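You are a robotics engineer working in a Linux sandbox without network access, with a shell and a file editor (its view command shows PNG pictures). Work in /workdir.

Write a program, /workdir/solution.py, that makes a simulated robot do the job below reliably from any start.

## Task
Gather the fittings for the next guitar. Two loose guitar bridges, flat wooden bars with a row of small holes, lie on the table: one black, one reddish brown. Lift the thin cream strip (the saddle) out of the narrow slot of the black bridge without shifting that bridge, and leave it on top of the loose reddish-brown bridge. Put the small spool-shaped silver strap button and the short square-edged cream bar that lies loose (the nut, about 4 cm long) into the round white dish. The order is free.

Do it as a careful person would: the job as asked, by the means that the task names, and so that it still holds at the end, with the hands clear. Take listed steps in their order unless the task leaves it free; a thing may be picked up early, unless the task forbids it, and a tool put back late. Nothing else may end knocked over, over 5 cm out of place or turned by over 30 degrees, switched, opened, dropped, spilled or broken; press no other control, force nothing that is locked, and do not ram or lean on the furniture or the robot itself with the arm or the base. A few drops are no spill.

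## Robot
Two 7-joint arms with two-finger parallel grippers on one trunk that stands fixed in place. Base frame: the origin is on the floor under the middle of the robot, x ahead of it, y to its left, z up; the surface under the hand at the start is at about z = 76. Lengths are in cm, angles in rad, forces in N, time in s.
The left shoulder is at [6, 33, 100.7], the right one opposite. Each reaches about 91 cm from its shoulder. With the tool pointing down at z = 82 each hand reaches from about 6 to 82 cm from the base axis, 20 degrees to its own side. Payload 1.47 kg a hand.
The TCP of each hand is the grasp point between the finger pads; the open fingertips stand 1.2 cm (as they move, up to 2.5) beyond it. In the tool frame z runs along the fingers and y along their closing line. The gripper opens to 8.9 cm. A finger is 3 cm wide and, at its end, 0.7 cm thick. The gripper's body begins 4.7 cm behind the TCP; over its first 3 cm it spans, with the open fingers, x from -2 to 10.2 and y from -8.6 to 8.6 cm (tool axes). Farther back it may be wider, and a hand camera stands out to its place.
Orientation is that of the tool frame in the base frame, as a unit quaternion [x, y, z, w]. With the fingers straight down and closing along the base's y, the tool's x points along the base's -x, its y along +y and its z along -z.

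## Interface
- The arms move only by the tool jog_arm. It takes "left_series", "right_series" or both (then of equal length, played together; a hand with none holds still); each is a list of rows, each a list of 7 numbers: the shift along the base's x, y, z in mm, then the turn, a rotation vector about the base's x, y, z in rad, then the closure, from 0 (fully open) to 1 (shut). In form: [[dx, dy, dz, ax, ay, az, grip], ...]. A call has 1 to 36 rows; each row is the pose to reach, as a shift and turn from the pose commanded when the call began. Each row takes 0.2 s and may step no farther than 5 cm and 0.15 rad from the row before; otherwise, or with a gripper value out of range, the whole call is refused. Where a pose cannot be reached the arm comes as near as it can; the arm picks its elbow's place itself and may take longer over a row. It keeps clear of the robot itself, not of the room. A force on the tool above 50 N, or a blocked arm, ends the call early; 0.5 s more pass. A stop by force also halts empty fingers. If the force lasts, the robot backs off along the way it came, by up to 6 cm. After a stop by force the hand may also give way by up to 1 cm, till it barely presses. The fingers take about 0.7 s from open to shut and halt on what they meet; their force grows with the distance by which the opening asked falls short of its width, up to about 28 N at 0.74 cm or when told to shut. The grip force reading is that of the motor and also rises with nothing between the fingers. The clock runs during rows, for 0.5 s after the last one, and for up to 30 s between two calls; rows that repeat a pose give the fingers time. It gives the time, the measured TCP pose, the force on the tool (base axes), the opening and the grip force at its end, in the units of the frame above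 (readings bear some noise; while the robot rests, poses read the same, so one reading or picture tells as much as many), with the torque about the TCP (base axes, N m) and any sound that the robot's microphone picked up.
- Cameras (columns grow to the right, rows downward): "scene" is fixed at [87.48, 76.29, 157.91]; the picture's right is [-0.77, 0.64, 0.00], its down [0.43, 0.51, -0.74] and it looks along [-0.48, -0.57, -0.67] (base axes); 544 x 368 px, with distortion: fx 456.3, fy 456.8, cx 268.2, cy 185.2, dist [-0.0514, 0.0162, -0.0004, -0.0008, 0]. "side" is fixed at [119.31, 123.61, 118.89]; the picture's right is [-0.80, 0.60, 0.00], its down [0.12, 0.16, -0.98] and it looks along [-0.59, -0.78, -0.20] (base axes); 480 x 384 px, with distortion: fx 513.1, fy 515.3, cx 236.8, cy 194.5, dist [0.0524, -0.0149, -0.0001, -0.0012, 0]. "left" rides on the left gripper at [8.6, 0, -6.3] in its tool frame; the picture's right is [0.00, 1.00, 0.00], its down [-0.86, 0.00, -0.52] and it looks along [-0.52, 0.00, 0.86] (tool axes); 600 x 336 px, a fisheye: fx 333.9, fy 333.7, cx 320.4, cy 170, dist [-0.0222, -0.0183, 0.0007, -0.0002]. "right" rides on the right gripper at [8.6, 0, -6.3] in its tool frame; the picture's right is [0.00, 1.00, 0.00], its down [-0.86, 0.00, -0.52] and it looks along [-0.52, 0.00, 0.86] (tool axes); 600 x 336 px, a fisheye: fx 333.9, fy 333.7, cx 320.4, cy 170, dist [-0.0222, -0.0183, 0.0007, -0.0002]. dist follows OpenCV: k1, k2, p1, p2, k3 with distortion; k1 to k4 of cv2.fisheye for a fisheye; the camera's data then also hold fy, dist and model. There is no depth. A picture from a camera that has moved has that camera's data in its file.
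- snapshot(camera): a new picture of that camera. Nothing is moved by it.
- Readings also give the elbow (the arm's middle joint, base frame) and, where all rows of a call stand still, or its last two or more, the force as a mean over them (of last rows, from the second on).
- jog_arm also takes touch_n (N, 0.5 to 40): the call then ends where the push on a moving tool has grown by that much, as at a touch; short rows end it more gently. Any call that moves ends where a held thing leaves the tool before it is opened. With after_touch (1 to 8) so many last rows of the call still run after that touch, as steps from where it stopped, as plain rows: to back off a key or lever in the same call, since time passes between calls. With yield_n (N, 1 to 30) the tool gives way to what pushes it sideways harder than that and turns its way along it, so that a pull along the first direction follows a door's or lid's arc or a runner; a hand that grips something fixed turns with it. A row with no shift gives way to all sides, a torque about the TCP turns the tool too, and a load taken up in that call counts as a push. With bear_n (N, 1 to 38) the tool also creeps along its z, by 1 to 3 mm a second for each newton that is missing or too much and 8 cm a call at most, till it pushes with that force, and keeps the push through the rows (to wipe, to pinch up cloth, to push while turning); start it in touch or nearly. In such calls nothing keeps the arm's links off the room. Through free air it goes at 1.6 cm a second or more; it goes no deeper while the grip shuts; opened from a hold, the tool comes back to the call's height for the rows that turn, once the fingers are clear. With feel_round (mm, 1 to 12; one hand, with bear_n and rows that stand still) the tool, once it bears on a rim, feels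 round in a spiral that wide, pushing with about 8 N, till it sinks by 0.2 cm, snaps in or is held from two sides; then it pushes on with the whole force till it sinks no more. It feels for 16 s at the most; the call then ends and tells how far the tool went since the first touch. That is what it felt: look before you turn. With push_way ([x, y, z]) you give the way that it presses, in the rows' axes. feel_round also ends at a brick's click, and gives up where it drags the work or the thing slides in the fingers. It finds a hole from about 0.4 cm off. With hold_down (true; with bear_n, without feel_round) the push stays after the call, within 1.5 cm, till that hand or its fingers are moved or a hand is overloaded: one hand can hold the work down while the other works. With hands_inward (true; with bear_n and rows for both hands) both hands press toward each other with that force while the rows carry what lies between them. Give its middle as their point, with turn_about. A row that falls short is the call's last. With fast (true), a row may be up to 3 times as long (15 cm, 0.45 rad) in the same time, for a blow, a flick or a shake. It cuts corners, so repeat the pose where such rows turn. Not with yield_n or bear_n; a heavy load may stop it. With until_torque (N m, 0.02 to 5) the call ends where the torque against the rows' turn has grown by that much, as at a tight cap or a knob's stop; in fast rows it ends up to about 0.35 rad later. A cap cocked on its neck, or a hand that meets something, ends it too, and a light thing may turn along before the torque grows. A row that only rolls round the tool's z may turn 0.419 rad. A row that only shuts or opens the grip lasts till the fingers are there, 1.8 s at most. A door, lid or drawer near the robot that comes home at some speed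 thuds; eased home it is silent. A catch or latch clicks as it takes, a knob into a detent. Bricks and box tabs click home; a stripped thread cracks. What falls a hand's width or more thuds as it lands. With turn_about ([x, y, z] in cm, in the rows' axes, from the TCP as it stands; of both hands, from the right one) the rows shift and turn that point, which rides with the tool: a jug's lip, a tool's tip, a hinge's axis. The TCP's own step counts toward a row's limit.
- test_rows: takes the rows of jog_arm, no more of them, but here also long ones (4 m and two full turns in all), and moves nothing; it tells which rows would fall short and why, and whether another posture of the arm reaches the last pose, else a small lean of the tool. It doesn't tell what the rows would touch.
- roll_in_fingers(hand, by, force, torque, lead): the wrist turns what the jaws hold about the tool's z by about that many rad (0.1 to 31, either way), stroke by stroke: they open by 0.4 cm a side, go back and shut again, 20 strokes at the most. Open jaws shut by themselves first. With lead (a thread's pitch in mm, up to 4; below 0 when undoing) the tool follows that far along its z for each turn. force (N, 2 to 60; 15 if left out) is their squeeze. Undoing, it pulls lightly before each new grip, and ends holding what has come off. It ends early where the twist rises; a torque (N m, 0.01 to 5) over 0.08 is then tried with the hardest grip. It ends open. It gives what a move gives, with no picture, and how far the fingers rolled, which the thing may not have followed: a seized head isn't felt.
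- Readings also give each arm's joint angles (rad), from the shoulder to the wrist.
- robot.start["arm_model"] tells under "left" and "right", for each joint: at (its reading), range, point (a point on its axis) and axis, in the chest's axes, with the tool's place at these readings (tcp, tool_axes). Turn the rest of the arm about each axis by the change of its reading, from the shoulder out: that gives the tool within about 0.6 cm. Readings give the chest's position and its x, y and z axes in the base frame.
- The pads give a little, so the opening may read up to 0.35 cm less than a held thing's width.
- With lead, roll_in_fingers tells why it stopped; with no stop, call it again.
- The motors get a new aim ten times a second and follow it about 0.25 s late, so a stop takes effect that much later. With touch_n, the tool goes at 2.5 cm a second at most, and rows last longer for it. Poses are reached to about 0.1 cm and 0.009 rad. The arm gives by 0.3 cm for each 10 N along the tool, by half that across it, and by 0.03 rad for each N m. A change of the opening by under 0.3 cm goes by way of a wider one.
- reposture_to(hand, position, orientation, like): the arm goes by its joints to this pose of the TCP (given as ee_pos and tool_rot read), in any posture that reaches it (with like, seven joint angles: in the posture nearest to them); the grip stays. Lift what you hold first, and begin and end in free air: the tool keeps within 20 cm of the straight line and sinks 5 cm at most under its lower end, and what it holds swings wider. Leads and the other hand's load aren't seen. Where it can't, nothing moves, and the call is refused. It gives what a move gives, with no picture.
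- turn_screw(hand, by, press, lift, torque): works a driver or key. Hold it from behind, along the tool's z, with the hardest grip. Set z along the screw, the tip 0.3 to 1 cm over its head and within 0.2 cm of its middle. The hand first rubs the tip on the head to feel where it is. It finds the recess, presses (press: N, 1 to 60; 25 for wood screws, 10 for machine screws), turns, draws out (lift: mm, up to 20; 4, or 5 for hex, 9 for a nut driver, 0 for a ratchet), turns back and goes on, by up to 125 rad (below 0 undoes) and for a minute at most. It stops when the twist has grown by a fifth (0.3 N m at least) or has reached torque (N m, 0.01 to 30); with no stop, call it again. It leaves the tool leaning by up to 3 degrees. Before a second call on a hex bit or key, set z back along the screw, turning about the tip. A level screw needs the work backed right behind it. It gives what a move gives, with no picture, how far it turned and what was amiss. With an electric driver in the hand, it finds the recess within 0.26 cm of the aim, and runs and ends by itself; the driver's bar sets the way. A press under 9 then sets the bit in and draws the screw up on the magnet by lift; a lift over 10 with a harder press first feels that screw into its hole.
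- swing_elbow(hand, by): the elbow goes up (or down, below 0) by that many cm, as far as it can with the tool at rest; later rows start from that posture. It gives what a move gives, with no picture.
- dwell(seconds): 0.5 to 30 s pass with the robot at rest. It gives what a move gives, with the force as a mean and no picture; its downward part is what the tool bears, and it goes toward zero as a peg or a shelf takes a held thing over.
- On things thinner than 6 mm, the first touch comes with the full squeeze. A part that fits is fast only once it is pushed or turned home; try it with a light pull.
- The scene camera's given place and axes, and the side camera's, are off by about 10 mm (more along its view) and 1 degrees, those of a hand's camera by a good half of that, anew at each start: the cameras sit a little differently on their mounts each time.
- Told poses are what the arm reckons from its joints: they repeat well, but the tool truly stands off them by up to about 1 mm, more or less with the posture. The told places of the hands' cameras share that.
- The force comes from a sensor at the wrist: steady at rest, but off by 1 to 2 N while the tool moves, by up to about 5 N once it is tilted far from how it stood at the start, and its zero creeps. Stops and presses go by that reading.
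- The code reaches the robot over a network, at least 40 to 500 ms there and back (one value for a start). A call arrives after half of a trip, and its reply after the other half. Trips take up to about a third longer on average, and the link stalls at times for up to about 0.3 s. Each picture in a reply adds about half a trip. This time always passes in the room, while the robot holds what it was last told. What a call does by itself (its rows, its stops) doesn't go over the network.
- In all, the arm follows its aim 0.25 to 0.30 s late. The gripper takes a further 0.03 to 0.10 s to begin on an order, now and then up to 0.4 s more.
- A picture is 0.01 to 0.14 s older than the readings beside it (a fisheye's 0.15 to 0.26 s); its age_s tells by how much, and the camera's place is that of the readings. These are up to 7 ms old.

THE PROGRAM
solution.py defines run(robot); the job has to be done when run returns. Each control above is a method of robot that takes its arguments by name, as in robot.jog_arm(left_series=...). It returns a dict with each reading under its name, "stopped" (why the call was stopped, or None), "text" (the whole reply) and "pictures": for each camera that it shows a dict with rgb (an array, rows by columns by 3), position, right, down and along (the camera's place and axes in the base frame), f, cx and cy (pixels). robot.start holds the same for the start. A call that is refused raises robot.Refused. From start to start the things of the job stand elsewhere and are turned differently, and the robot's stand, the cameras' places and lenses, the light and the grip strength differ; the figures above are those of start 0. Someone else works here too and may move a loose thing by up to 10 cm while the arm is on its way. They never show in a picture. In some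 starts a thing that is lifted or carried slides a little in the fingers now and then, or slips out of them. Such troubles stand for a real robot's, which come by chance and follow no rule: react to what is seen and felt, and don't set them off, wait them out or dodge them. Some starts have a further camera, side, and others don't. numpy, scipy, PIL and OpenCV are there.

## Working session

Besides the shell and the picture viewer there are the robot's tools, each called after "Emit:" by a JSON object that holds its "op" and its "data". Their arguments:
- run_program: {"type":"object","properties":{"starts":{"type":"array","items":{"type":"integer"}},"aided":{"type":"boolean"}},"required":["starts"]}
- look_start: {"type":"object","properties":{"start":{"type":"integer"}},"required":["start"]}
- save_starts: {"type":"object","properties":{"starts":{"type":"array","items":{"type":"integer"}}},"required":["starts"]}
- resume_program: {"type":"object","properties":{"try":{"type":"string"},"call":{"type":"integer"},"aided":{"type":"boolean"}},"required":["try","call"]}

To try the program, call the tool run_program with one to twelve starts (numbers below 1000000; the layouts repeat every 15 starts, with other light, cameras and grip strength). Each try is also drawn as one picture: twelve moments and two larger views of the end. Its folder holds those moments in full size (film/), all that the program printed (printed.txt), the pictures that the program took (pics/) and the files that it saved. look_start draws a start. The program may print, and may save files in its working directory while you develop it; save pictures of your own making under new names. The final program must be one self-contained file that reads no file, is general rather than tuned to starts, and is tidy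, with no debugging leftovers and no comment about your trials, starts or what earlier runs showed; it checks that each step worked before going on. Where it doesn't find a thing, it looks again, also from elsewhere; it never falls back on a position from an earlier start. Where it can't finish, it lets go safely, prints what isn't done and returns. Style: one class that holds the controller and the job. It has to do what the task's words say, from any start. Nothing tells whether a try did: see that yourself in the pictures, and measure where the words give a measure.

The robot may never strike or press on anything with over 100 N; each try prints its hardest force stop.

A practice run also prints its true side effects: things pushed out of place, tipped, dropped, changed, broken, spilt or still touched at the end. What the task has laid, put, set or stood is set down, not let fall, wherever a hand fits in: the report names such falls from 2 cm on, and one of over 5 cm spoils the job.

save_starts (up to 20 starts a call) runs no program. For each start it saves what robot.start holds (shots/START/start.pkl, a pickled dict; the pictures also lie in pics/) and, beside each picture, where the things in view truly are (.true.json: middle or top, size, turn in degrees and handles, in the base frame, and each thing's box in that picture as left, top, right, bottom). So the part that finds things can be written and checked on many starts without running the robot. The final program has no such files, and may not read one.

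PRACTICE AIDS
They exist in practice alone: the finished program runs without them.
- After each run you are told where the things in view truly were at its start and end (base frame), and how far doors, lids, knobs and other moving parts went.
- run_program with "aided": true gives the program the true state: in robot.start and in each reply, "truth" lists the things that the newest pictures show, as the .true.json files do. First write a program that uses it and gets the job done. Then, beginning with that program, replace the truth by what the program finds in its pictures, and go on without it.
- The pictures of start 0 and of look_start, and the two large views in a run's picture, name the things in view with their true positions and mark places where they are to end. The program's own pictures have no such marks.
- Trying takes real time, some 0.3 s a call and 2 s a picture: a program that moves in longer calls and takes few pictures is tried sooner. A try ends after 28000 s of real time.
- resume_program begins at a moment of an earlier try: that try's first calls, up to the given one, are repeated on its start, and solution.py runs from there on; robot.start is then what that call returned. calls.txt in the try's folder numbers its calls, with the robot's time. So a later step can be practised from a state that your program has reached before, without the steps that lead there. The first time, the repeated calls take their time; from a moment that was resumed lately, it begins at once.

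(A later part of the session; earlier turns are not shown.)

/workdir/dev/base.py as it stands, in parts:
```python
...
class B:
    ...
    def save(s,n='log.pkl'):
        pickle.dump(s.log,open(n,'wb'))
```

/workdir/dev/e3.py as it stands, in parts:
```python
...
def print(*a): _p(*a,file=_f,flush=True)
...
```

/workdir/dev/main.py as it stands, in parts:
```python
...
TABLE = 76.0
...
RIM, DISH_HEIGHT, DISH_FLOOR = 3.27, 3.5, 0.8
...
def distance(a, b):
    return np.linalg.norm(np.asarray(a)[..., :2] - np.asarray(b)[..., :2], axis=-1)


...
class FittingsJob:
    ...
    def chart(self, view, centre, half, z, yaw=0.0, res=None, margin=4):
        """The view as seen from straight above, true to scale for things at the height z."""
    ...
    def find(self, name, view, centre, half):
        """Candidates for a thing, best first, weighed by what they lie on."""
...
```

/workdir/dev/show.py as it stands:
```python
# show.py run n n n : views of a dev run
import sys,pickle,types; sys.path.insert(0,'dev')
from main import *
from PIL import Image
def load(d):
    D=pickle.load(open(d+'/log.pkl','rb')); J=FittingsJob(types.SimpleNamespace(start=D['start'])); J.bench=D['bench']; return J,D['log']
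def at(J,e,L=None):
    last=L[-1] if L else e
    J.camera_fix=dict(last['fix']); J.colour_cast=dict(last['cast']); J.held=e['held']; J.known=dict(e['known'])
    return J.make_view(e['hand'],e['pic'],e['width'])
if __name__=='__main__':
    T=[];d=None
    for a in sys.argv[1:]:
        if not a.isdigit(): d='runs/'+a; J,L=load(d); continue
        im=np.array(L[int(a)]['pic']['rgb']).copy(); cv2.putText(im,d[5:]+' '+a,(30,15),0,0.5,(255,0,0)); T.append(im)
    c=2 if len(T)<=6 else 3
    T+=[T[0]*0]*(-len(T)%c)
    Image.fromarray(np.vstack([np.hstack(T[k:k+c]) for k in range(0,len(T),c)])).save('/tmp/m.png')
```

Emit:
{"op": "run_program", "data": {"starts": [16,17,18,19,20,21,22,28], "aided": true}}

```text
start 16: the program ran to its end; ended at 188 s after 109 calls; force stops 0; side effects: none; picture: runs/007_start16/film.png
truly, at the start (base frame, cm): bone saddle middle [69.2, 10.3, 77.1], turned -33.0 degrees; rosewood bridge middle [35.8, -19.1, 76.4], turned -112.0 degrees; strap button middle [38.4, -2.6, 76.7], turned 70.0 degrees; glue dish middle [46.1, -25.8, 77.7], turned 178.0 degrees; bone nut middle [32.1, -0.5, 76.3], turned 138.0 degrees; ebony bridge middle [68.9, 9.7, 76.7], turned -33.0 degrees; notebook cover middle [64.0, 52.9, 77.0], turned to -0.0 degrees (shut 0.0, open 170.0); black notebook middle [64.0, 52.9, 76.5], turned 8.0 degrees; paper note middle [64.8, -1.7, 76.2], its own corners [[62.8, -7.1, 76.0], [69.9, -4.2, 76.1], [66.7, 3.6, 76.3], [59.6, 0.8, 76.0]], 100% lying open
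truly, at the end (base frame, cm): bone saddle middle [36.0, -18.8, 77.3], turned -111.0 degrees; rosewood bridge middle [35.8, -19.1, 76.4], turned -112.0 degrees; strap button middle [47.1, -26.0, 77.5], turned 96.0 degrees; glue dish middle [46.6, -25.8, 77.7], turned -180.0 degrees; bone nut middle [45.8, -26.0, 77.1], turned 96.0 degrees; ebony bridge middle [68.9, 9.8, 76.7], turned -33.0 degrees; notebook cover middle [64.0, 52.9, 77.0], turned to -0.0 degrees (shut 0.0, open 170.0); black notebook middle [64.0, 52.9, 76.5], turned 8.0 degrees; glue brush middle [63.5, -59.0, 76.8], turned 92.0 degrees
truly, parts that move: notebook cover turns from 0 (shut) to 170 (open) degrees: -0 at the start, -0 to -0 on the way, -0 at the end
All three fittings are in place.

start 17: the program ran to its end; ended at 239 s after 110 calls; force stops 0; side effects: none; picture: runs/007_start17/film.png
truly, at the start (base frame, cm): bone saddle middle [69.2, 20.3, 77.1], turned -33.0 degrees; rosewood bridge middle [39.3, 8.5, 76.4], turned 166.0 degrees; strap button middle [40.9, -7.4, 76.7], turned 60.0 degrees; glue dish middle [33.5, -24.8, 77.7], turned -174.0 degrees; bone nut middle [48.0, -27.5, 76.3], turned -103.0 degrees; ebony bridge middle [68.9, 19.7, 76.7], turned -33.0 degrees; paper note middle [64.8, 8.3, 76.2], its own corners [[62.8, 2.9, 76.0], [69.9, 5.8, 76.1], [66.7, 13.6, 76.3], [59.6, 10.8, 76.0]], 100% lying open; pebble middle [70.1, 9.7, 76.9], turned 50.0 degrees; bridge pin middle [74.0, 9.7, 76.6], turned 25.0 degrees; pebble middle [76.8, 11.9, 76.9], turned 0.0 degrees
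truly, at the end (base frame, cm): bone saddle middle [39.5, 8.7, 77.3], turned 166.0 degrees; rosewood bridge middle [39.3, 8.5, 76.4], turned 166.0 degrees; strap button middle [32.7, -24.7, 77.5], turned 86.0 degrees; glue dish middle [33.3, -24.8, 77.7], turned -175.0 degrees; bone nut middle [34.0, -24.9, 77.1], turned -95.0 degrees; ebony bridge middle [68.9, 19.7, 76.7], turned -33.0 degrees; glue brush middle [63.5, -49.0, 76.8], turned 92.0 degrees; notebook cover middle [64.0, 62.9, 77.0], turned to -0.0 degrees (shut 0.0, open 170.0); black notebook middle [64.0, 62.9, 76.5], turned 8.0 degrees; moisture meter key middle [66.6, -70.4, 78.2], slid to -0.0 (shut 0.0, open 0.2); moisture meter middle [67.1, -68.5, 77.1], turned 75.0 degrees
truly, parts that move: notebook cover turns from 0 (shut) to 170 (open) degrees: -0 at the start, -0 to -0 on the way, -0 at the end; moisture meter key slides from 0 (shut) to 2 (open) mm: -0 at the start, -0 to -0 on the way, -0 at the end
All three fittings are in place.

start 18: the program ran to its end; ended at 184 s after 112 calls; force stops 0; side effects: none; picture: runs/007_start18/film.png
truly, at the start (base frame, cm): bone saddle middle [74.2, 15.3, 77.1], turned -33.0 degrees; rosewood bridge middle [50.6, 2.9, 76.4], turned 16.0 degrees; strap button middle [42.0, -29.0, 76.7], turned -100.0 degrees; glue dish middle [55.0, -27.3, 77.7], turned 33.0 degrees; bone nut middle [60.7, -18.8, 76.3], turned 59.0 degrees; ebony bridge middle [73.9, 14.7, 76.7], turned -33.0 degrees; notebook cover middle [69.0, 57.9, 77.0], turned to -0.0 degrees (shut 0.0, open 170.0); black notebook middle [69.0, 57.9, 76.5], turned 8.0 degrees; glue brush middle [68.5, -54.0, 76.8], turned 92.0 degrees
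truly, at the end (base frame, cm): bone saddle middle [50.8, 2.8, 77.3], turned -164.0 degrees; rosewood bridge middle [50.6, 2.9, 76.4], turned 16.0 degrees; strap button middle [58.7, -34.4, 77.5], turned -135.0 degrees; glue dish middle [58.8, -34.5, 77.7], turned 29.0 degrees; bone nut middle [59.6, -35.6, 77.1], turned 38.0 degrees; ebony bridge middle [73.9, 14.7, 76.7], turned -33.0 degrees; glue brush middle [68.5, -54.0, 76.8], turned 92.0 degrees; notebook cover middle [69.0, 57.9, 77.0], turned to -0.0 degrees (shut 0.0, open 170.0); black notebook middle [69.0, 57.9, 76.5], turned 8.0 degrees
truly, parts that move: notebook cover turns from 0 (shut) to 170 (open) degrees: -0 at the start, -0 to -0 on the way, -0 at the end; moisture meter key slides from 0 (shut) to 2 (open) mm: -0 at the start, -0 to -0 on the way, -0 at the end
All three fittings are in place.

start 19: the program ran to its end; ended at 218 s after 110 calls; force stops 0; side effects: none; picture: runs/007_start19/film.png
truly, at the start (base frame, cm): bone saddle middle [74.2, 20.3, 77.1], turned -33.0 degrees; rosewood bridge middle [55.0, 9.9, 76.4], turned -180.0 degrees; strap button middle [61.4, -14.9, 76.7], turned -126.0 degrees; glue dish middle [54.4, 2.3, 77.7], turned -15.0 degrees; bone nut middle [46.7, -30.9, 76.3], turned 49.0 degrees; ebony bridge middle [73.9, 19.7, 76.7], turned -33.0 degrees; paper note middle [69.8, 8.3, 76.2], its own corners [[67.8, 2.9, 76.0], [74.9, 5.8, 76.1], [71.7, 13.6, 76.3], [64.6, 10.8, 76.0]], 100% lying open
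truly, at the end (base frame, cm): bone saddle middle [55.6, 9.7, 77.3], turned -180.0 degrees; rosewood bridge middle [55.0, 9.9, 76.4], turned -180.0 degrees; strap button middle [53.9, 2.4, 77.5], turned -96.0 degrees; glue dish middle [54.7, 2.2, 77.7], turned -14.0 degrees; bone nut middle [55.4, 2.0, 77.1], turned 84.0 degrees; ebony bridge middle [73.8, 19.7, 76.7], turned -34.0 degrees; glue brush middle [68.5, -49.0, 76.8], turned 92.0 degrees; notebook cover middle [69.0, 62.9, 77.0], turned to -0.0 degrees (shut 0.0, open 170.0); black notebook middle [69.0, 62.9, 76.5], turned 8.0 degrees
truly, parts that move: notebook cover turns from 0 (shut) to 170 (open) degrees: -0 at the start, -0 to -0 on the way, -0 at the end
All three fittings are in place.

start 20: the program ran to its end; ended at 386 s after 217 calls; force stops 0; side effects: none; picture: runs/007_start20/film.png
truly, at the start (base frame, cm): bone saddle middle [69.2, 15.3, 77.1], turned -33.0 degrees; rosewood bridge middle [43.2, -2.6, 76.4], turned -109.0 degrees; strap button middle [30.1, -14.7, 76.7], turned 167.0 degrees; glue dish middle [42.1, -25.6, 77.7], turned 15.0 degrees; bone nut middle [55.3, -33.2, 76.3], turned 29.0 degrees; ebony bridge middle [68.9, 14.7, 76.7], turned -33.0 degrees; notebook cover middle [64.0, 57.9, 77.0], turned to -0.0 degrees (shut 0.0, open 170.0); black notebook middle [64.0, 57.9, 76.5], turned 8.0 degrees; glue brush middle [63.5, -54.0, 76.8], turned 92.0 degrees
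truly, at the end (base frame, cm): bone saddle middle [43.1, -2.5, 77.3], turned -108.0 degrees; rosewood bridge middle [43.2, -2.6, 76.4], turned -109.0 degrees; strap button middle [42.0, -25.4, 77.5], turned -138.0 degrees; glue dish middle [42.0, -25.6, 77.7], turned 15.0 degrees; bone nut middle [42.8, -26.3, 77.1], turned 43.0 degrees; ebony bridge middle [68.8, 14.7, 76.7], turned -33.0 degrees; glue brush middle [63.5, -54.0, 76.8], turned 92.0 degrees; notebook cover middle [64.0, 57.9, 77.0], turned to -0.0 degrees (shut 0.0, open 170.0); black notebook middle [64.0, 57.9, 76.5], turned 8.0 degrees
truly, parts that move: notebook cover turns from 0 (shut) to 170 (open) degrees: -0 at the start, -0 to -0 on the way, -0 at the end; moisture meter key slides from 0 (shut) to 2 (open) mm: -0 at the start, -0 to -0 on the way, -0 at the end
button: the button was not found
button: the button was not found
Not done: the button is not in the dish

start 21: the program ran to its end; ended at 201 s after 111 calls; force stops 0; side effects: none; picture: runs/007_start21/film.png
truly, at the start (base frame, cm): bone saddle middle [74.2, 20.3, 77.1], turned -33.0 degrees; rosewood bridge middle [48.6, 5.7, 76.4], turned -80.0 degrees; strap button middle [41.5, 8.6, 76.7], turned 95.0 degrees; glue dish middle [57.8, -12.1, 77.7], turned -139.0 degrees; bone nut middle [40.0, -8.7, 76.3], turned -31.0 degrees; ebony bridge middle [73.9, 19.7, 76.7], turned -33.0 degrees; paper note middle [69.8, 8.3, 76.2], its own corners [[67.8, 2.9, 76.0], [74.9, 5.8, 76.1], [71.7, 13.6, 76.3], [64.6, 10.8, 76.0]], 100% lying open
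truly, at the end (base frame, cm): bone saddle middle [48.6, 6.0, 77.3], turned -79.0 degrees; rosewood bridge middle [48.6, 5.7, 76.4], turned -80.0 degrees; strap button middle [58.4, -11.8, 77.5], turned 136.0 degrees; glue dish middle [58.0, -12.0, 77.7], turned -137.0 degrees; bone nut middle [57.3, -12.8, 77.1], turned -41.0 degrees; ebony bridge middle [73.9, 19.8, 76.7], turned -33.0 degrees; glue brush middle [68.5, -49.0, 76.8], turned 92.0 degrees; notebook cover middle [69.0, 62.9, 77.0], turned to -0.0 degrees (shut 0.0, open 170.0); black notebook middle [69.0, 62.9, 76.5], turned 8.0 degrees
truly, parts that move: notebook cover turns from 0 (shut) to 170 (open) degrees: -0 at the start, -0 to -0 on the way, -0 at the end
All three fittings are in place.

start 22: the program ran to its end; ended at 185 s after 109 calls; force stops 0; side effects: none; picture: runs/007_start22/film.png
truly, at the start (base frame, cm): bone saddle middle [69.2, 15.3, 77.1], turned -33.0 degrees; rosewood bridge middle [47.4, 3.6, 76.4], turned -2.0 degrees; strap button middle [50.0, -6.5, 76.7], turned -28.0 degrees; glue dish middle [58.4, -34.0, 77.7], turned -20.0 degrees; bone nut middle [42.9, -7.7, 76.3], turned -142.0 degrees; ebony bridge middle [68.9, 14.7, 76.7], turned -33.0 degrees; notebook cover middle [64.0, 57.9, 77.0], turned to -0.0 degrees (shut 0.0, open 170.0); black notebook middle [64.0, 57.9, 76.5], turned 8.0 degrees; paper note middle [64.8, 3.3, 76.2], its own corners [[62.8, -2.1, 76.0], [69.9, 0.8, 76.1], [66.7, 8.6, 76.3], [59.6, 5.8, 76.0]], 100% lying open
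truly, at the end (base frame, cm): bone saddle middle [47.5, 3.7, 77.3], turned 179.0 degrees; rosewood bridge middle [47.4, 3.6, 76.4], turned -2.0 degrees; strap button middle [58.5, -33.3, 77.5], turned 2.0 degrees; glue dish middle [58.4, -33.7, 77.7], turned -19.0 degrees; bone nut middle [58.6, -35.0, 77.1], turned -177.0 degrees; ebony bridge middle [68.9, 14.8, 76.7], turned -33.0 degrees; glue brush middle [63.5, -54.0, 76.8], turned 92.0 degrees; notebook cover middle [64.0, 57.9, 77.0], turned to -0.0 degrees (shut 0.0, open 170.0); black notebook middle [64.0, 57.9, 76.5], turned 8.0 degrees
truly, parts that move: notebook cover turns from 0 (shut) to 170 (open) degrees: -0 at the start, -0 to -0 on the way, -0 at the end
All three fittings are in place.

start 28: the program ran to its end; ended at 257 s after 136 calls; force stops 0; side effects: none; picture: runs/007_start28/film.png
truly, at the start (base frame, cm): bone saddle middle [69.2, 20.3, 77.1], turned -33.0 degrees; rosewood bridge middle [43.8, 1.5, 76.4], turned -2.0 degrees; strap button middle [28.4, 1.9, 76.7], turned -21.0 degrees; glue dish middle [53.1, -31.2, 77.7], turned 159.0 degrees; bone nut middle [38.0, -5.6, 76.3], turned 167.0 degrees; ebony bridge middle [68.9, 19.7, 76.7], turned -33.0 degrees; glue brush middle [63.5, -49.0, 76.8], turned 92.0 degrees; paper note middle [64.8, 8.3, 76.2], its own corners [[62.8, 2.9, 76.0], [69.9, 5.8, 76.1], [66.7, 13.6, 76.3], [59.6, 10.8, 76.0]], 100% lying open; pebble middle [70.1, 9.7, 76.9], turned 50.0 degrees; bridge pin middle [74.0, 9.7, 76.6], turned 25.0 degrees; pebble middle [76.8, 11.9, 76.9], turned 0.0 degrees
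truly, at the end (base frame, cm): bone saddle middle [43.8, 1.6, 77.3], turned 178.0 degrees; rosewood bridge middle [43.8, 1.5, 76.4], turned -2.0 degrees; strap button middle [53.8, -31.1, 77.5], turned -49.0 degrees; glue dish middle [53.4, -31.1, 77.7], turned 161.0 degrees; bone nut middle [52.7, -31.9, 77.1], turned 131.0 degrees; ebony bridge middle [68.8, 19.7, 76.7], turned -34.0 degrees; glue brush middle [63.5, -49.0, 76.8], turned 92.0 degrees; notebook cover middle [64.0, 62.9, 77.0], turned to -0.0 degrees (shut 0.0, open 170.0); black notebook middle [64.0, 62.9, 76.5], turned 8.0 degrees; moisture meter key middle [66.6, -70.4, 78.2], slid to -0.0 (shut 0.0, open 0.2); moisture meter middle [67.1, -68.5, 77.1], turned 75.0 degrees
truly, parts that move: notebook cover turns from 0 (shut) to 170 (open) degrees: -0 at the start, -0 to -0 on the way, -0 at the end; moisture meter key slides from 0 (shut) to 2 (open) mm: -0 at the start, -0 to -0 on the way, -0 at the end
All three fittings are in place.
```

```bash
cd /workdir; grep -h -E "CALIB" runs/007*/dev.txt; echo; grep -E "FAIL|REPOST|ASIDE|False" runs/007*/dev.txt | cut -c1-260; echo; grep -v "find .* [0-3] " runs/007_start20/dev.txt | sed -n 6,40p | cut -c1-170; echo; grep -v "find .* [0-3] " runs/007_start28/dev.txt | sed -n 15,60p | cut -c1-170;  grep -v "find .* [0-3] " runs/007_start18/dev.txt | sed -n 6,22p | cut -c1-170
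```

```text
  17.3 CALIB right [ 0.11 -0.34 -0.46 -0.02  0.3   0.2 ] [38, 29, 46, 18, 73, 34, 59, 47, 84, 27, 89, 55] [ 0.   -0.    0.01]
 124.6 CALIB left [ 0.01 -0.23  0.45  0.06  0.   -0.95] [50, 49, 26, 51, 16, 70, 62, 58, 45, 62, 37, 73] [0.   0.04 0.  ]
  25.7 CALIB right [ 0.02  0.14  2.06 -0.7   0.53  0.07] [26, 7, 65, 7, 85, 60, 38, 13, 89, 20, 90, 62] [ 0.   -0.01 -0.  ]
 162.3 CALIB left [-0.1  -0.42  0.31 -0.73  0.32  0.41] [39, 57, 30, 58, 26, 70, 78, 62, 57, 56, 44, 78] [0.   0.02 0.01]
  19.9 CALIB right [-0.74  0.11  0.32  0.01  0.13  0.54] [39, 12, 43, 20, 43, 29, 57, 22, 67, 31, 68, 57] [0.   0.01 0.01]
 123.0 CALIB left [-0.4   0.45  0.1   0.49 -0.57  0.38] [61, 36, 15, 47, 27, 66, 61, 41, 22, 50, 29, 61] [-0.   -0.02  0.  ]
  21.9 CALIB right [-0.31 -0.07 -0.26  0.33  0.71 -0.55] [34, 9, 51, 8, 64, 48, 53, 14, 97, 9, 87, 59] [-0.    0.01  0.01]
 146.6 CALIB left [-0.47  0.09  1.27 -0.28 -0.36  0.51] [53, 53, 23, 40, 2, 57, 92, 59, 35, 46, 19, 54] [-0.    0.02  0.01]
  32.3 CALIB right [-0.03  0.04  0.28  0.1  -0.37  0.  ] [53, 34, 66, 26, 87, 46, 74, 39, 91, 32, 96, 67] [ 0.   -0.03  0.02]
 187.0 CALIB left [-0.64  0.26 -0.11 -0.68  0.65 -0.21] [66, 52, 26, 63, 36, 64, 74, 57, 47, 65, 50, 61] [0.   0.03 0.02]
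  20.7 CALIB right [-0.3   0.79 -0.06 -0.62  0.56  0.41] [27, 10, 47, 13, 45, 44, 24, 7, 55, 11, 60, 50] [0.   0.07 0.  ]
 137.1 CALIB left [-0.54  0.12  0.85 -0.69 -0.14 -0.76] [51, 45, 18, 41, 3, 55, 77, 53, 31, 45, 18, 58] [0.   0.02 0.01]
  17.7 CALIB right [-0.1   0.27  0.47 -0.06  0.14  0.54] [49, 22, 70, 31, 78, 37, 65, 29, 92, 36, 88, 58] [0.   0.02 0.01]
 123.3 CALIB left [-0.05 -0.22  0.88  0.37  0.94 -0.21] [67, 66, 42, 67, 36, 76, 101, 74, 62, 75, 70, 83] [0.   0.06 0.22]
  22.6 CALIB right [-0.08 -0.1   0.69 -0.58  0.11 -0.34] [46, 21, 82, 27, 92, 65, 68, 34, 112, 40, 104, 84] [0.   0.05 0.32]
 193.9 CALIB left [0.15 0.28 0.66 0.51 0.14 0.07] [57, 39, 20, 57, 35, 60, 87, 51, 41, 61, 51, 68] [ 0.   -0.04 -0.01]

runs/007_start20/dev.txt: 117.9 ARRIVED button False
runs/007_start20/dev.txt: 283.5 ARRIVED button False

  50.8 look 4 look_closely right [ 52.82 -34.65  86.6    3.65] q7 -0.59 w 2.48
         find nut 4 nut 0.94 [ 55.33 -33.41] err(-0.08,-0.19,0.2)
  53.5 look 5 pick right [ 55.33 -33.41  81.11   3.65] q7 -0.66 w 2.28
         bars nut nut 0.75 [ 55.28 -33.34] err(-0.08,-0.11,0.2)
  58.8 touch pick [ 55.29 -33.33  78.64   3.65] off 0.13
  64.2 HELD nut 0.92
  67.3    TRUTH bone nut [55.3, -33.2, 76.3] 29.0 -> [42.7, -25.8, 80.6] 41.0 1
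  67.3 look 6 place right [ 42.73 -25.99  82.98   3.86] q7 -0.49 w 0.88
         find dish 6 dish 0.96 [ 42.26 -25.8 ] err(+0.10,-0.23)
  73.5 touch set_down [ 42.62 -26.21  79.53   3.87] off 0.15
  78.5    TRUTH bone nut [42.7, -25.8, 80.6] 41.0 -> [42.6, -26.1, 77.1] 42.0 0
  78.5 look 7 look_closely right [ 40.04 -27.81  89.5    3.88] q7 -0.49 w 2.52
         find dish 7 dish 0.98 [ 42.24 -25.79] err(+0.12,-0.12)
         bars nut nut 0.64 [ 42.89 -26.1 ] err(+0.22,-0.20,-0.1) | nut 0.32 [ 39.32 -23.89] err(-0.96,+3.83,3.1)
         find nut 7 nut 0.30 [ 42.73 -26.29] err(-0.03,-0.23,-0.1)
  78.5 ARRIVED nut True
  86.6 look 8 look_closely right [ 27.68 -13.95  87.5    2.9 ] q7 0.83 w 2.52
         find button 8 button 0.98 [ 30.07 -14.7 ] err(+0.03,+0.01,-1.0)
  89.2 look 9 pick right [ 30.07 -14.7   81.99   2.9 ] q7 0.80 w 2.92
         button button 0.99 [ 30.21 -14.7 ] err(-0.10,-0.02,-3.0)
  95.0 touch pick [ 30.07 -14.67  78.58   2.9 ] off 0.09
 100.5 HELD button 1.5
 106.4    TRUTH strap button [30.1, -14.7, 76.7] 167.0 -> [41.9, -25.3, 81.0] -138.0 1
 106.4 look 10 place right [ 41.91 -25.42  83.     3.87] q7 -0.52 w 1.5
         find dish 10 dish 0.95 [ 42.25 -25.82] err(+0.12,-0.15)
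 113.1 touch set_down [ 41.92 -25.45  80.01   3.87] off 0.61
 117.9    TRUTH strap button [41.9, -25.3, 81.0] -138.0 -> [42.0, -25.4, 77.5] -138.0 23
 117.9    TRUTH bone nut [42.6, -26.1, 77.1] 42.0 -> [42.8, -26.3, 77.1] 43.0 0
 117.9 look 11 look_closely right [ 40.   -27.8   89.5    3.86] q7 -0.52 w 2.55
         find dish 11 dish 0.99 [ 42.1  -25.76] err(+0.05,-0.18)
         button button 0.16 [ 44.56 -26.97] err(-0.85,+2.88,32.0) | button 0.11 [ 43.81 -23.91] err(-2.34,+0.10,-80.0)
         find button 11 button 0.58 [ 26.78 -15.37] err(+4.60,-17.64,24.0)
 117.9 ARRIVED button False
 120.7 look 12 look_closely right [ 39.68 -27.45  88.3    3.87] q7 -0.53 w 2.55
         find button 12 button 0.11 [ 43.73 -23.97] err(-2.24,+0.10,-82.0)

  65.6 touch set_down [ 52.81 -31.7   79.48  -4.02] off 0.1
  70.2    TRUTH bone nut [52.6, -31.5, 80.6] 129.0 -> [52.8, -31.7, 77.1] 129.0 0
  70.2 look 7 look_closely right [ 51.31 -29.05  89.5   -4.02] q7 0.37 w 2.5
         find dish 7 dish 0.94 [ 53.17 -31.32] err(-0.11,+0.09)
         bars nut nut 0.57 [ 52.94 -31.89] err(-0.23,+0.01,0.6) | nut 0.28 [ 51.24 -27.65] err(+4.13,-1.34,73.9)
         find nut 7 nut 0.26 [ 52.75 -31.71] err(+0.03,+0.04,0.7)
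  70.2 ARRIVED nut True
  85.5 look 8 survey right [ 34.  -14.  106.   -0.3] q7 -2.69 w 2.5
  88.6 look 9 survey right [ 56.  -10.  101.   -0.3] q7 -2.15 w 2.5
  93.0 look 10 survey right [62.  -6.  99.  -1.5] q7 -0.88 w 2.5
  97.3 look 11 survey right [ 66.  -12.   96.   -2.7] q7 0.20 w 2.54
         find button 8 button 0.13 [ 17.38 -40.15] err(+4.78,-43.20,-79.0)
         find button 9 button 0.08 [ 55.17 -36.27] err(+38.67,-26.05,39.0)
         find button 10 button 0.10 [28.44  1.67] err(+0.12,-0.20,15.0)
         find button 11 button 0.22 [ 52.66 -36.69] err(+36.48,-27.34,33.0)
 104.6 look 12 survey right [ 44.   -2.  104.   -1.6] q7 -0.59 w 2.5
 108.4 look 13 survey right [ 46.  -24.  104.   -1.6] q7 -0.81 w 2.54
 111.5 look 14 survey right [ 46.  -42.  104.   -2.2] q7 -0.59 w 2.54
 116.8 look 15 survey right [ 58. -26. 100.  -3.] q7 0.31 w 2.5
         find button 12 button 0.84 [28.46  1.86] err(+0.07,-0.02,-7.0)
         find button 13 button 0.07 [ 18.91 -41.75] err(+6.79,-44.15,-23.0)
         find button 14 button 0.28 [ 67.04 -71.97] err(+62.54,-55.12,-61.0)
         find button 15 button 0.06 [64.12 12.81] err(+29.44,+22.99,25.0)
 128.4 look 16 look_closely right [25.81  3.27 87.5  -3.63] q7 1.61 w 2.54
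         find button 16 button 0.89 [28.47  1.91] err(+0.06,+0.03,-5.0)
 130.8 look 17 pick right [28.47  1.91 81.99 -3.6 ] q7 1.38 w 2.89
         button button 0.46 [28.47  1.86] err(+0.08,-0.01,-1.0) | button 0.13 [26.36 -1.14] err(-0.81,-3.57,31.0)
 136.6 touch pick [28.45  1.87 78.55 -3.6 ] off 0.06
 141.7 HELD button 1.48
 148.6    TRUTH strap button [28.4, 1.9, 76.7] -21.0 -> [53.5, -31.0, 81.1] -50.0 1
 148.6 look 18 place right [ 53.56 -31.    83.    -4.02] q7 0.61 w 1.48
         find dish 18 dish 0.96 [ 53.23 -31.49] err(-0.22,+0.22)
 155.2 touch set_down [ 53.61 -31.17  79.94  -4.02] off 0.54
 159.8    TRUTH strap button [53.5, -31.0, 81.1] -50.0 -> [53.8, -31.1, 77.5] -49.0 23
 159.8    TRUTH glue dish [53.1, -31.2, 77.7] 159.0 -> [53.4, -31.1, 77.7] 161.0 0
 159.8 look 19 look_closely right [ 51.33 -29.17  89.5   -4.03] q7 0.90 w 2.57
         find dish 19 dish 0.96 [ 53.41 -31.23] err(-0.05,+0.12)
         button button 0.08 [ 55.08 -32.92] err(+2.21,-0.23,-81.0) | button 0.05 [ 51.22 -28.6 ] err(-3.58,-0.31,-1.0)
         find button 19 button 0.10 [ 54.97 -32.88] err(+2.11,-0.29,-89.0)
 159.8 ARRIVED button True
 180.9 look 20 survey left [ 62.    18.   100.     5.68] q7 2.80 w 2.5
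 184.4 look 21 survey left [64.   16.   99.    4.68] q7 1.86 w 2.5
 188.7 look 22 survey left [ 58.     6.   101.     3.58] q7 0.99 w 2.5
 193.9 look 23 survey left [48.   -2.   98.    4.58] q7 2.19 w 2.5
 193.9 CALIB left [0.15 0.28 0.66 0.51 0.14 0.07] [57, 39, 20, 57, 35, 60, 87, 51, 41, 61, 51, 68] [ 0.   -0.04 -0.01]
         find saddle 20 seated 0.90 [69.   20.12] err(-0.07,-0.26,-0.7)
  37.5    TRUTH glue dish [55.0, -27.3, 77.7] 33.0 -> [56.1, -29.4, 77.7] 32.0 0
  37.5 look 4 look_closely right [ 59.19 -21.35  86.6   -2.11] q7 -1.19 w 2.5
         find nut 4 nut 0.90 [ 60.77 -18.78] err(+0.05,-0.05,0.3)
  40.0    TRUTH glue dish [56.1, -29.4, 77.7] 32.0 -> [58.9, -34.6, 77.7] 28.0 0
  40.0 look 5 pick right [ 60.77 -18.78  81.11  -2.11] q7 -1.20 w 2.27
         bars nut nut 0.89 [ 60.75 -18.79] err(+0.03,-0.04,0.5)
  45.3 touch pick [ 60.76 -18.78  78.55  -2.1 ] off 0.04
  50.4 HELD nut 0.9
  52.8    TRUTH bone nut [60.7, -18.8, 76.3] 59.0 -> [55.4, -27.7, 80.5] 52.0 0
  52.8 look 6 place right [ 55.5  -27.64  82.98  -2.24] q7 -1.19 w 0.9
         find dish 6 dish 0.62 [ 59.   -34.68] err(+0.05,-0.11)
  55.3    TRUTH bone nut [55.4, -27.7, 80.5] 52.0 -> [59.3, -35.0, 80.5] 44.0 0
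  55.3 look 7 place right [ 59.37 -35.08  82.98  -2.38] q7 -1.23 w 0.9
         find dish 7 dish 0.94 [ 58.91 -34.7 ] err(-0.04,-0.09)
  61.3 touch set_down [ 59.29 -35.09  79.58  -2.37] off 0.2
  66.0    TRUTH bone nut [59.3, -35.0, 80.5] 44.0 -> [59.3, -35.2, 77.1] 44.0 0
  66.0 look 8 look_closely right [ 56.77 -36.79  89.5   -2.37] q7 -1.18 w 2.53
```

```bash
cd /workdir; for s in 16 19 22; do echo $s; grep -E "TRUTH|touch|find dish ([4-9]|1[0-9]) |find rosewood 19|bars (seated|upright)" runs/007_start$s/dev.txt | cut -c1-110; done; python3 dev/show.py 007_start20 11 007_start28 0 2 17 007_start16 10 11
```

```text
16
  46.1 touch pick [32.08 -0.43 78.55 -3.89] off 0.04
  55.6    TRUTH bone nut [32.1, -0.5, 76.3] 138.0 -> [45.7, -25.7, 80.6] 96.0 1
         find dish 6 dish 0.92 [ 46.17 -25.86] err(-0.08,+0.05)
  61.6 touch set_down [ 45.63 -25.91  79.45  -4.61] off 0.07
  66.2    TRUTH bone nut [45.7, -25.7, 80.6] 96.0 -> [45.6, -25.9, 77.1] 96.0 0
         find dish 7 dish 0.97 [ 46.18 -25.75] err(-0.07,-0.05)
  80.3 touch pick [38.42 -2.47 78.54 -4.99] off 0.05
  90.1    TRUTH strap button [38.4, -2.6, 76.7] 70.0 -> [46.7, -25.9, 81.1] 96.0 3
         find dish 10 dish 0.93 [ 46.14 -25.91] err(-0.05,+0.10)
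  96.1 touch set_down [ 46.64 -25.85  79.95  -4.6 ] off 0.55
 101.0    TRUTH strap button [46.7, -25.9, 81.1] 96.0 -> [47.1, -26.0, 77.5] 96.0 23
 101.0    TRUTH glue dish [46.1, -25.8, 77.7] 178.0 -> [46.6, -25.8, 77.7] -180.0 0
         find dish 11 dish 0.96 [ 46.69 -25.8 ] err(-0.09,-0.00)
         bars seated seated 0.93 [69.2  10.38] err(-0.04,+0.07,0.1) | seated 0.36 [73.56 15.43] err(+0.86,+6.6
 143.0 touch pick [69.32 10.3  79.65 -0.57] off 0.03
 147.7    TRUTH bone saddle [69.2, 10.3, 77.1] -33.0 -> [69.2, 10.3, 80.9] -33.0 2
 154.6    TRUTH bone saddle [69.2, 10.3, 80.9] -33.0 -> [36.9, -16.1, 80.9] -111.0 1
         find rosewood 19 rosewood 0.77 [ 35.99 -18.86] err(-0.29,+0.08,0.6)
 161.1 touch set_down [ 35.99 -18.86  79.94  -1.95] off -0.0
 165.7    TRUTH bone saddle [36.9, -16.1, 80.9] -111.0 -> [36.0, -18.8, 77.3] -111.0 0
         bars upright upright 0.95 [ 36.14 -18.64] err(-0.20,+0.07,0.3)
19
  50.6 touch pick [ 46.72 -31.06  78.57  -2.28] off 0.06
  62.3    TRUTH bone nut [46.7, -30.9, 76.3] 49.0 -> [54.9, 2.1, 80.6] 82.0 1
         find dish 6 dish 0.97 [54.55  2.05] err(+0.21,-0.21)
  69.0 touch set_down [55.09  1.98 79.51 -1.7 ] off 0.13
  74.2    TRUTH glue dish [54.4, 2.3, 77.7] -15.0 -> [54.7, 2.2, 77.7] -14.0 0
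  74.2    TRUTH bone nut [54.9, 2.1, 80.6] 82.0 -> [55.3, 2.0, 77.1] 83.0 0
         find dish 7 dish 0.99 [54.9   1.98] err(+0.24,-0.16) | dish 0.30 [ 66.9  -12.04] err(+15.28,-10.86)
  87.3 touch pick [ 61.33 -15.16  78.62  -2.2 ] off 0.13
  96.6    TRUTH strap button [61.4, -14.9, 76.7] -126.0 -> [54.4, 2.3, 81.0] -97.0 1
         find dish 10 dish 0.97 [54.93  1.95] err(+0.28,-0.19)
 103.6 touch set_down [54.43  2.01 80.   -1.69] off 0.6
 108.6    TRUTH strap button [54.4, 2.3, 81.0] -97.0 -> [53.9, 2.4, 77.5] -96.0 67
         find dish 11 dish 0.99 [54.84  2.02] err(+0.18,-0.14) | dish 0.31 [ 66.96 -12.  ] err(+15.33,-10.81)
         bars seated seated 0.91 [74.33 20.19] err(+0.17,-0.02,-0.7) | seated 0.34 [79.1  21.82] err(+3.28,+3.
 167.6 touch pick [74.25 20.25 79.61  5.69] off -0.01
 173.3    TRUTH bone saddle [74.2, 20.3, 77.1] -33.0 -> [74.2, 20.2, 81.0] -34.0 2
 181.3    TRUTH bone saddle [74.2, 20.2, 81.0] -34.0 -> [58.4, 9.5, 80.9] 179.0 2
         find rosewood 19 rosewood 0.77 [55.43  9.74] err(-0.43,+0.16,0.4)
 188.4 touch set_down [55.43  9.74 79.9   3.15] off -0.04
 193.8    TRUTH bone saddle [58.4, 9.5, 80.9] 179.0 -> [55.6, 9.7, 77.3] -180.0 0
         bars upright upright 0.87 [55.65  9.49] err(-0.05,+0.21,0.3) | upright 0.36 [50.78 11.6 ] err(+4.82,-
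22
  42.1 touch pick [42.83 -7.76 78.54 -2.49] off 0.03
  52.3    TRUTH bone nut [42.9, -7.7, 76.3] -142.0 -> [58.3, -34.5, 80.7] -178.0 0
         find dish 6 dish 0.89 [ 58.47 -34.11] err(+0.10,-0.08)
  58.6 touch set_down [ 58.49 -34.66  79.45  -3.1 ] off 0.07
  63.2    TRUTH bone nut [58.3, -34.5, 80.7] -178.0 -> [58.6, -34.6, 77.1] -178.0 0
         find dish 7 dish 0.99 [ 58.4  -34.11] err(+0.04,-0.10)
  78.1 touch pick [49.94 -6.6  78.51 -3.63] off 0.02
  88.3    TRUTH strap button [50.0, -6.5, 76.7] -28.0 -> [58.5, -33.6, 81.2] 2.0 1
         find dish 10 dish 0.93 [ 58.47 -34.14] err(+0.11,-0.11)
  94.8 touch set_down [ 58.45 -33.64  79.92  -3.1 ] off 0.52
  99.6    TRUTH strap button [58.5, -33.6, 81.2] 2.0 -> [58.5, -33.3, 77.5] 2.0 23
  99.6    TRUTH glue dish [58.4, -34.0, 77.7] -20.0 -> [58.4, -33.7, 77.7] -19.0 0
  99.6    TRUTH bone nut [58.6, -34.6, 77.1] -178.0 -> [58.6, -35.0, 77.1] -177.0 0
         find dish 11 dish 0.98 [ 58.43 -33.86] err(+0.08,-0.14)
         bars seated seated 0.92 [69.02 15.37] err(-0.19,-0.04,-0.3) | seated 0.40 [74.   16.75] err(+3.24,+3.
 143.0 touch pick [69.2  15.26 79.69 -0.58] off 0.07
 147.8    TRUTH bone saddle [69.2, 15.3, 77.1] -33.0 -> [69.2, 15.3, 80.9] -33.0 3
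 155.6    TRUTH bone saddle [69.2, 15.3, 80.9] -33.0 -> [50.3, 3.6, 80.9] 180.0 2
         find rosewood 19 rosewood 0.77 [47.45  3.74] err(+0.05,+0.14,0.6)
 162.1 touch set_down [47.45  3.74 79.93 -3.17] off -0.01
 166.9    TRUTH bone saddle [50.3, 3.6, 80.9] 180.0 -> [47.5, 3.7, 77.3] 179.0 0
         bars upright upright 0.96 [47.58  3.85] err(-0.08,-0.15,0.1) | upright 0.34 [52.44  6.65] err(-4.89,-
```

View /tmp/m.png

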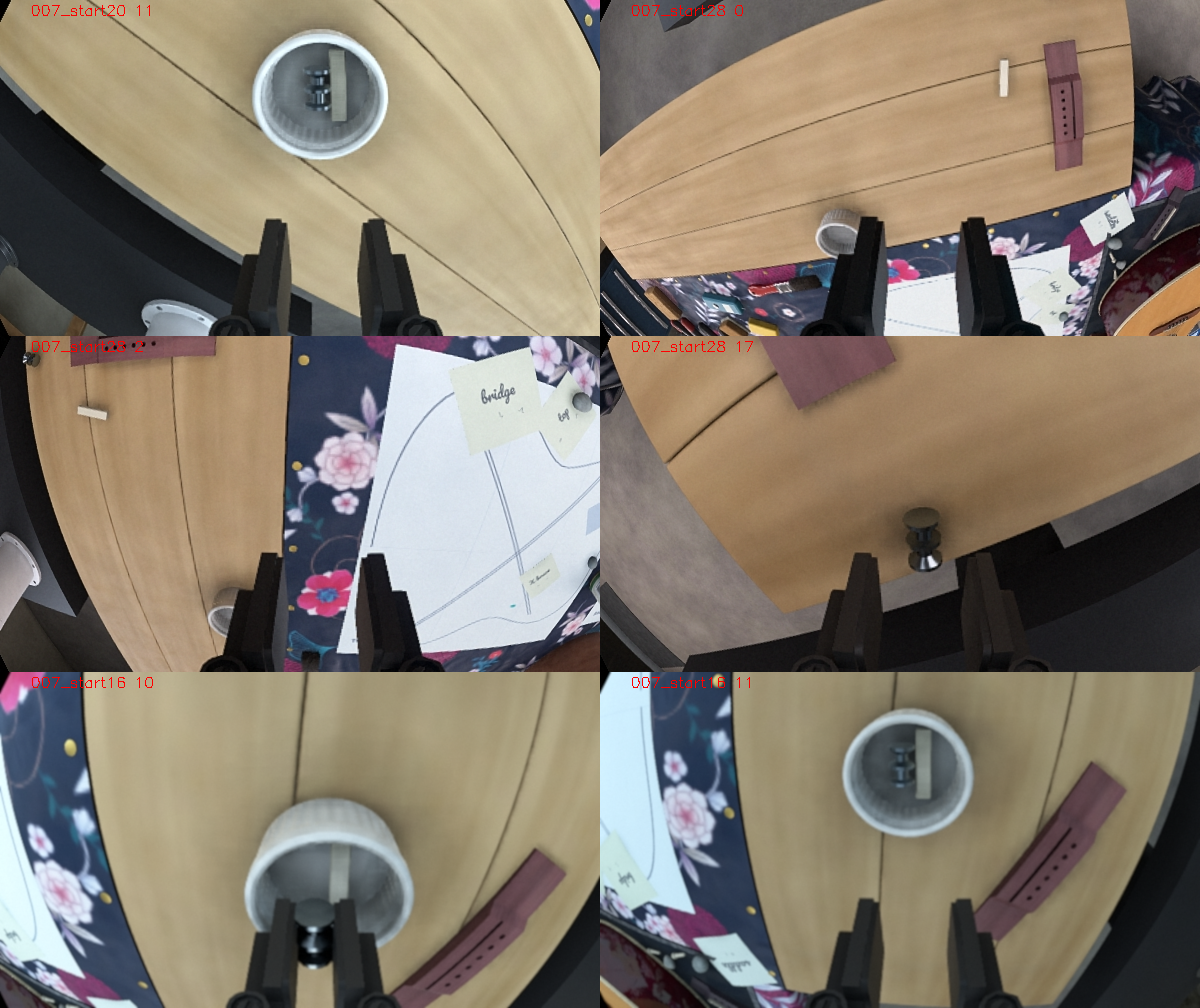

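```bash
cd /workdir; cat > dev/t14.py <<'E'
from show import *
import glob
T=[]
for d in sorted(glob.glob('runs/00[67]*')):
    J,L=load(d); n=0
    for e in L:
        t=e['truth'].get('glue dish')
        if e['tag']=='look_closely' and e['hand']=='right' and t and distance(t['centre'],e['tcp'])<3.6 and n<2:
            n+=1; v=at(J,e,L); dish=J.find('dish',v,t['centre'],5)[0]
            p=J.chart(v,dish.xy,3.5,TABLE+1.5,res=0.05); im=np.clip(p.rgb,0,255).astype(np.uint8)
            cv2.circle(im,(70,70),50,(255,0,0)); T.append(cv2.resize(im,(200,200)))
T+=[T[0]*0]*(-len(T)%6)
Image.fromarray(np.vstack([np.hstack(T[k:k+6]) for k in range(0,len(T),6)])).save('/tmp/m.png')
E
python3 dev/t14.py
```

```text
(no output)
```

View /tmp/m.png

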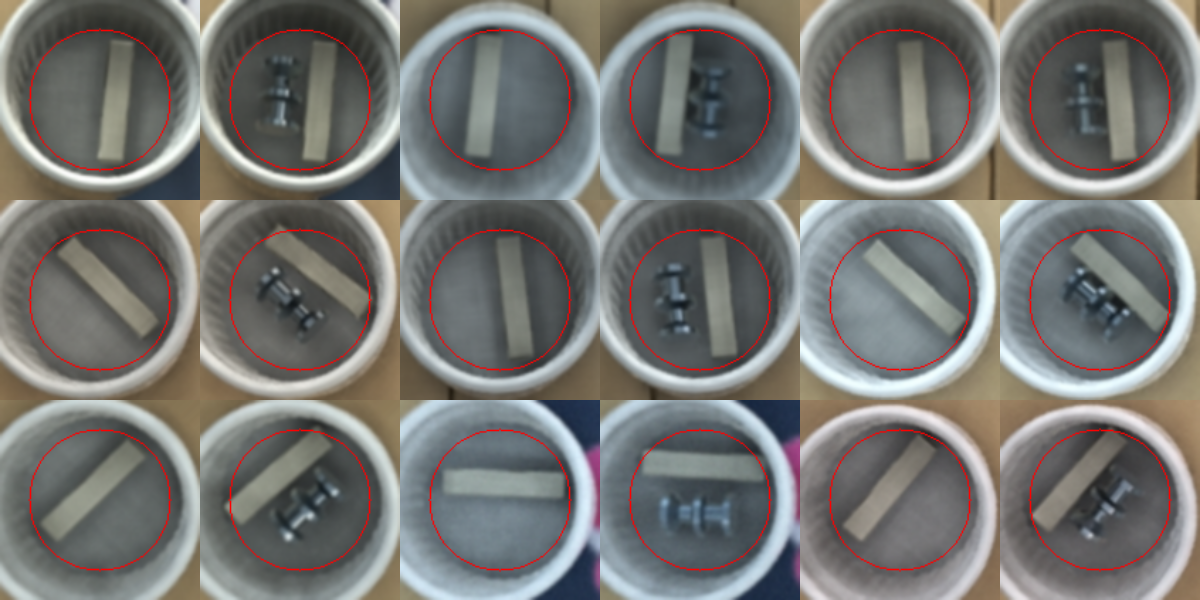

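```bash
cd /workdir; cat > dev/t15.py <<'E'
from show import *
import glob
def contents(self,view,dish):
    plan = self.chart(view, dish.xy, 3.2, TABLE + DISH_FLOOR + 0.7, res=0.05)
    radius = np.where(plan.seen, distance(plan.xy, dish.xy), np.inf)
    light, warmth = np.nan_to_num(plan.tone[..., 0]), cv2.GaussianBlur(plan.tone[..., 1:].sum(2),(0,0),1.5)
    out=[]
    for thr in (0.06,0.09,0.12):
        nut = ndimage.binary_opening((radius < 2.6) & (warmth > np.nanpercentile(warmth[radius < 2.4], 40) + thr), iterations=4)
        out.append(nut.sum()*0.0025)
        if thr==0.09: N=nut
    glints = cv2.morphologyEx(light, cv2.MORPH_TOPHAT, np.ones((9, 9)))
    free=(radius < 2.3) & ~ndimage.binary_dilation(N, iterations=5)
    d=abs(light-cv2.GaussianBlur(light,(0,0),4))
    out.append(cv2.GaussianBlur(glints*free,(0,0),10).max()); out.append(cv2.GaussianBlur(d*free,(0,0),10).max())
    out.append(np.sqrt((cv2.cornerMinEigenVal(light,15,3)*free).max()))
    return np.array(out)
np.set_printoptions(precision=3,suppress=True,linewidth=200)
for d in sorted(glob.glob('runs/00[67]*')):
    J,L=load(d); n=0; o=[]
    for e in L:
        t=e['truth'].get('glue dish')
        if e['tag']=='look_closely' and e['hand']=='right' and t and distance(t['centre'],e['tcp'])<3.6 and n<2:
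            n+=1; v=at(J,e,L); dish=J.find('dish',v,t['centre'],5)[0]
            o.append(contents(J,v,dish))
    print(d[5:],*o)
E
python3 dev/t15.py
```

```text
006_start0 [3.848 2.323 0.    0.013 0.046 0.109] [3.938 2.975 0.    0.138 0.134 0.242]
007_start16 [4.048 3.315 0.    0.01  0.017 0.075] [4.305 3.518 0.835 0.101 0.101 0.148]
007_start17 [3.65  2.62  0.    0.009 0.026 0.09 ] [4.098 3.118 0.    0.129 0.108 0.155]
007_start18 [4.005 3.01  0.    0.014 0.029 0.092] [4.09  3.215 0.    0.12  0.143 0.257]
007_start19 [3.928 3.06  0.    0.012 0.02  0.076] [3.893 3.11  0.    0.137 0.161 0.216]
007_start20 [3.795 3.08  0.    0.009 0.029 0.088] [3.89  3.263 0.318 0.19  0.166 0.334]
007_start21 [4.305 3.37  0.    0.008 0.029 0.068] [4.548 3.78  0.75  0.183 0.163 0.262]
007_start22 [3.855 3.2   0.    0.012 0.024 0.087] [4.14  3.53  1.752 0.094 0.108 0.128]
007_start28 [4.027 3.212 0.    0.011 0.024 0.096] [4.165 3.435 0.343 0.165 0.158 0.274]
```

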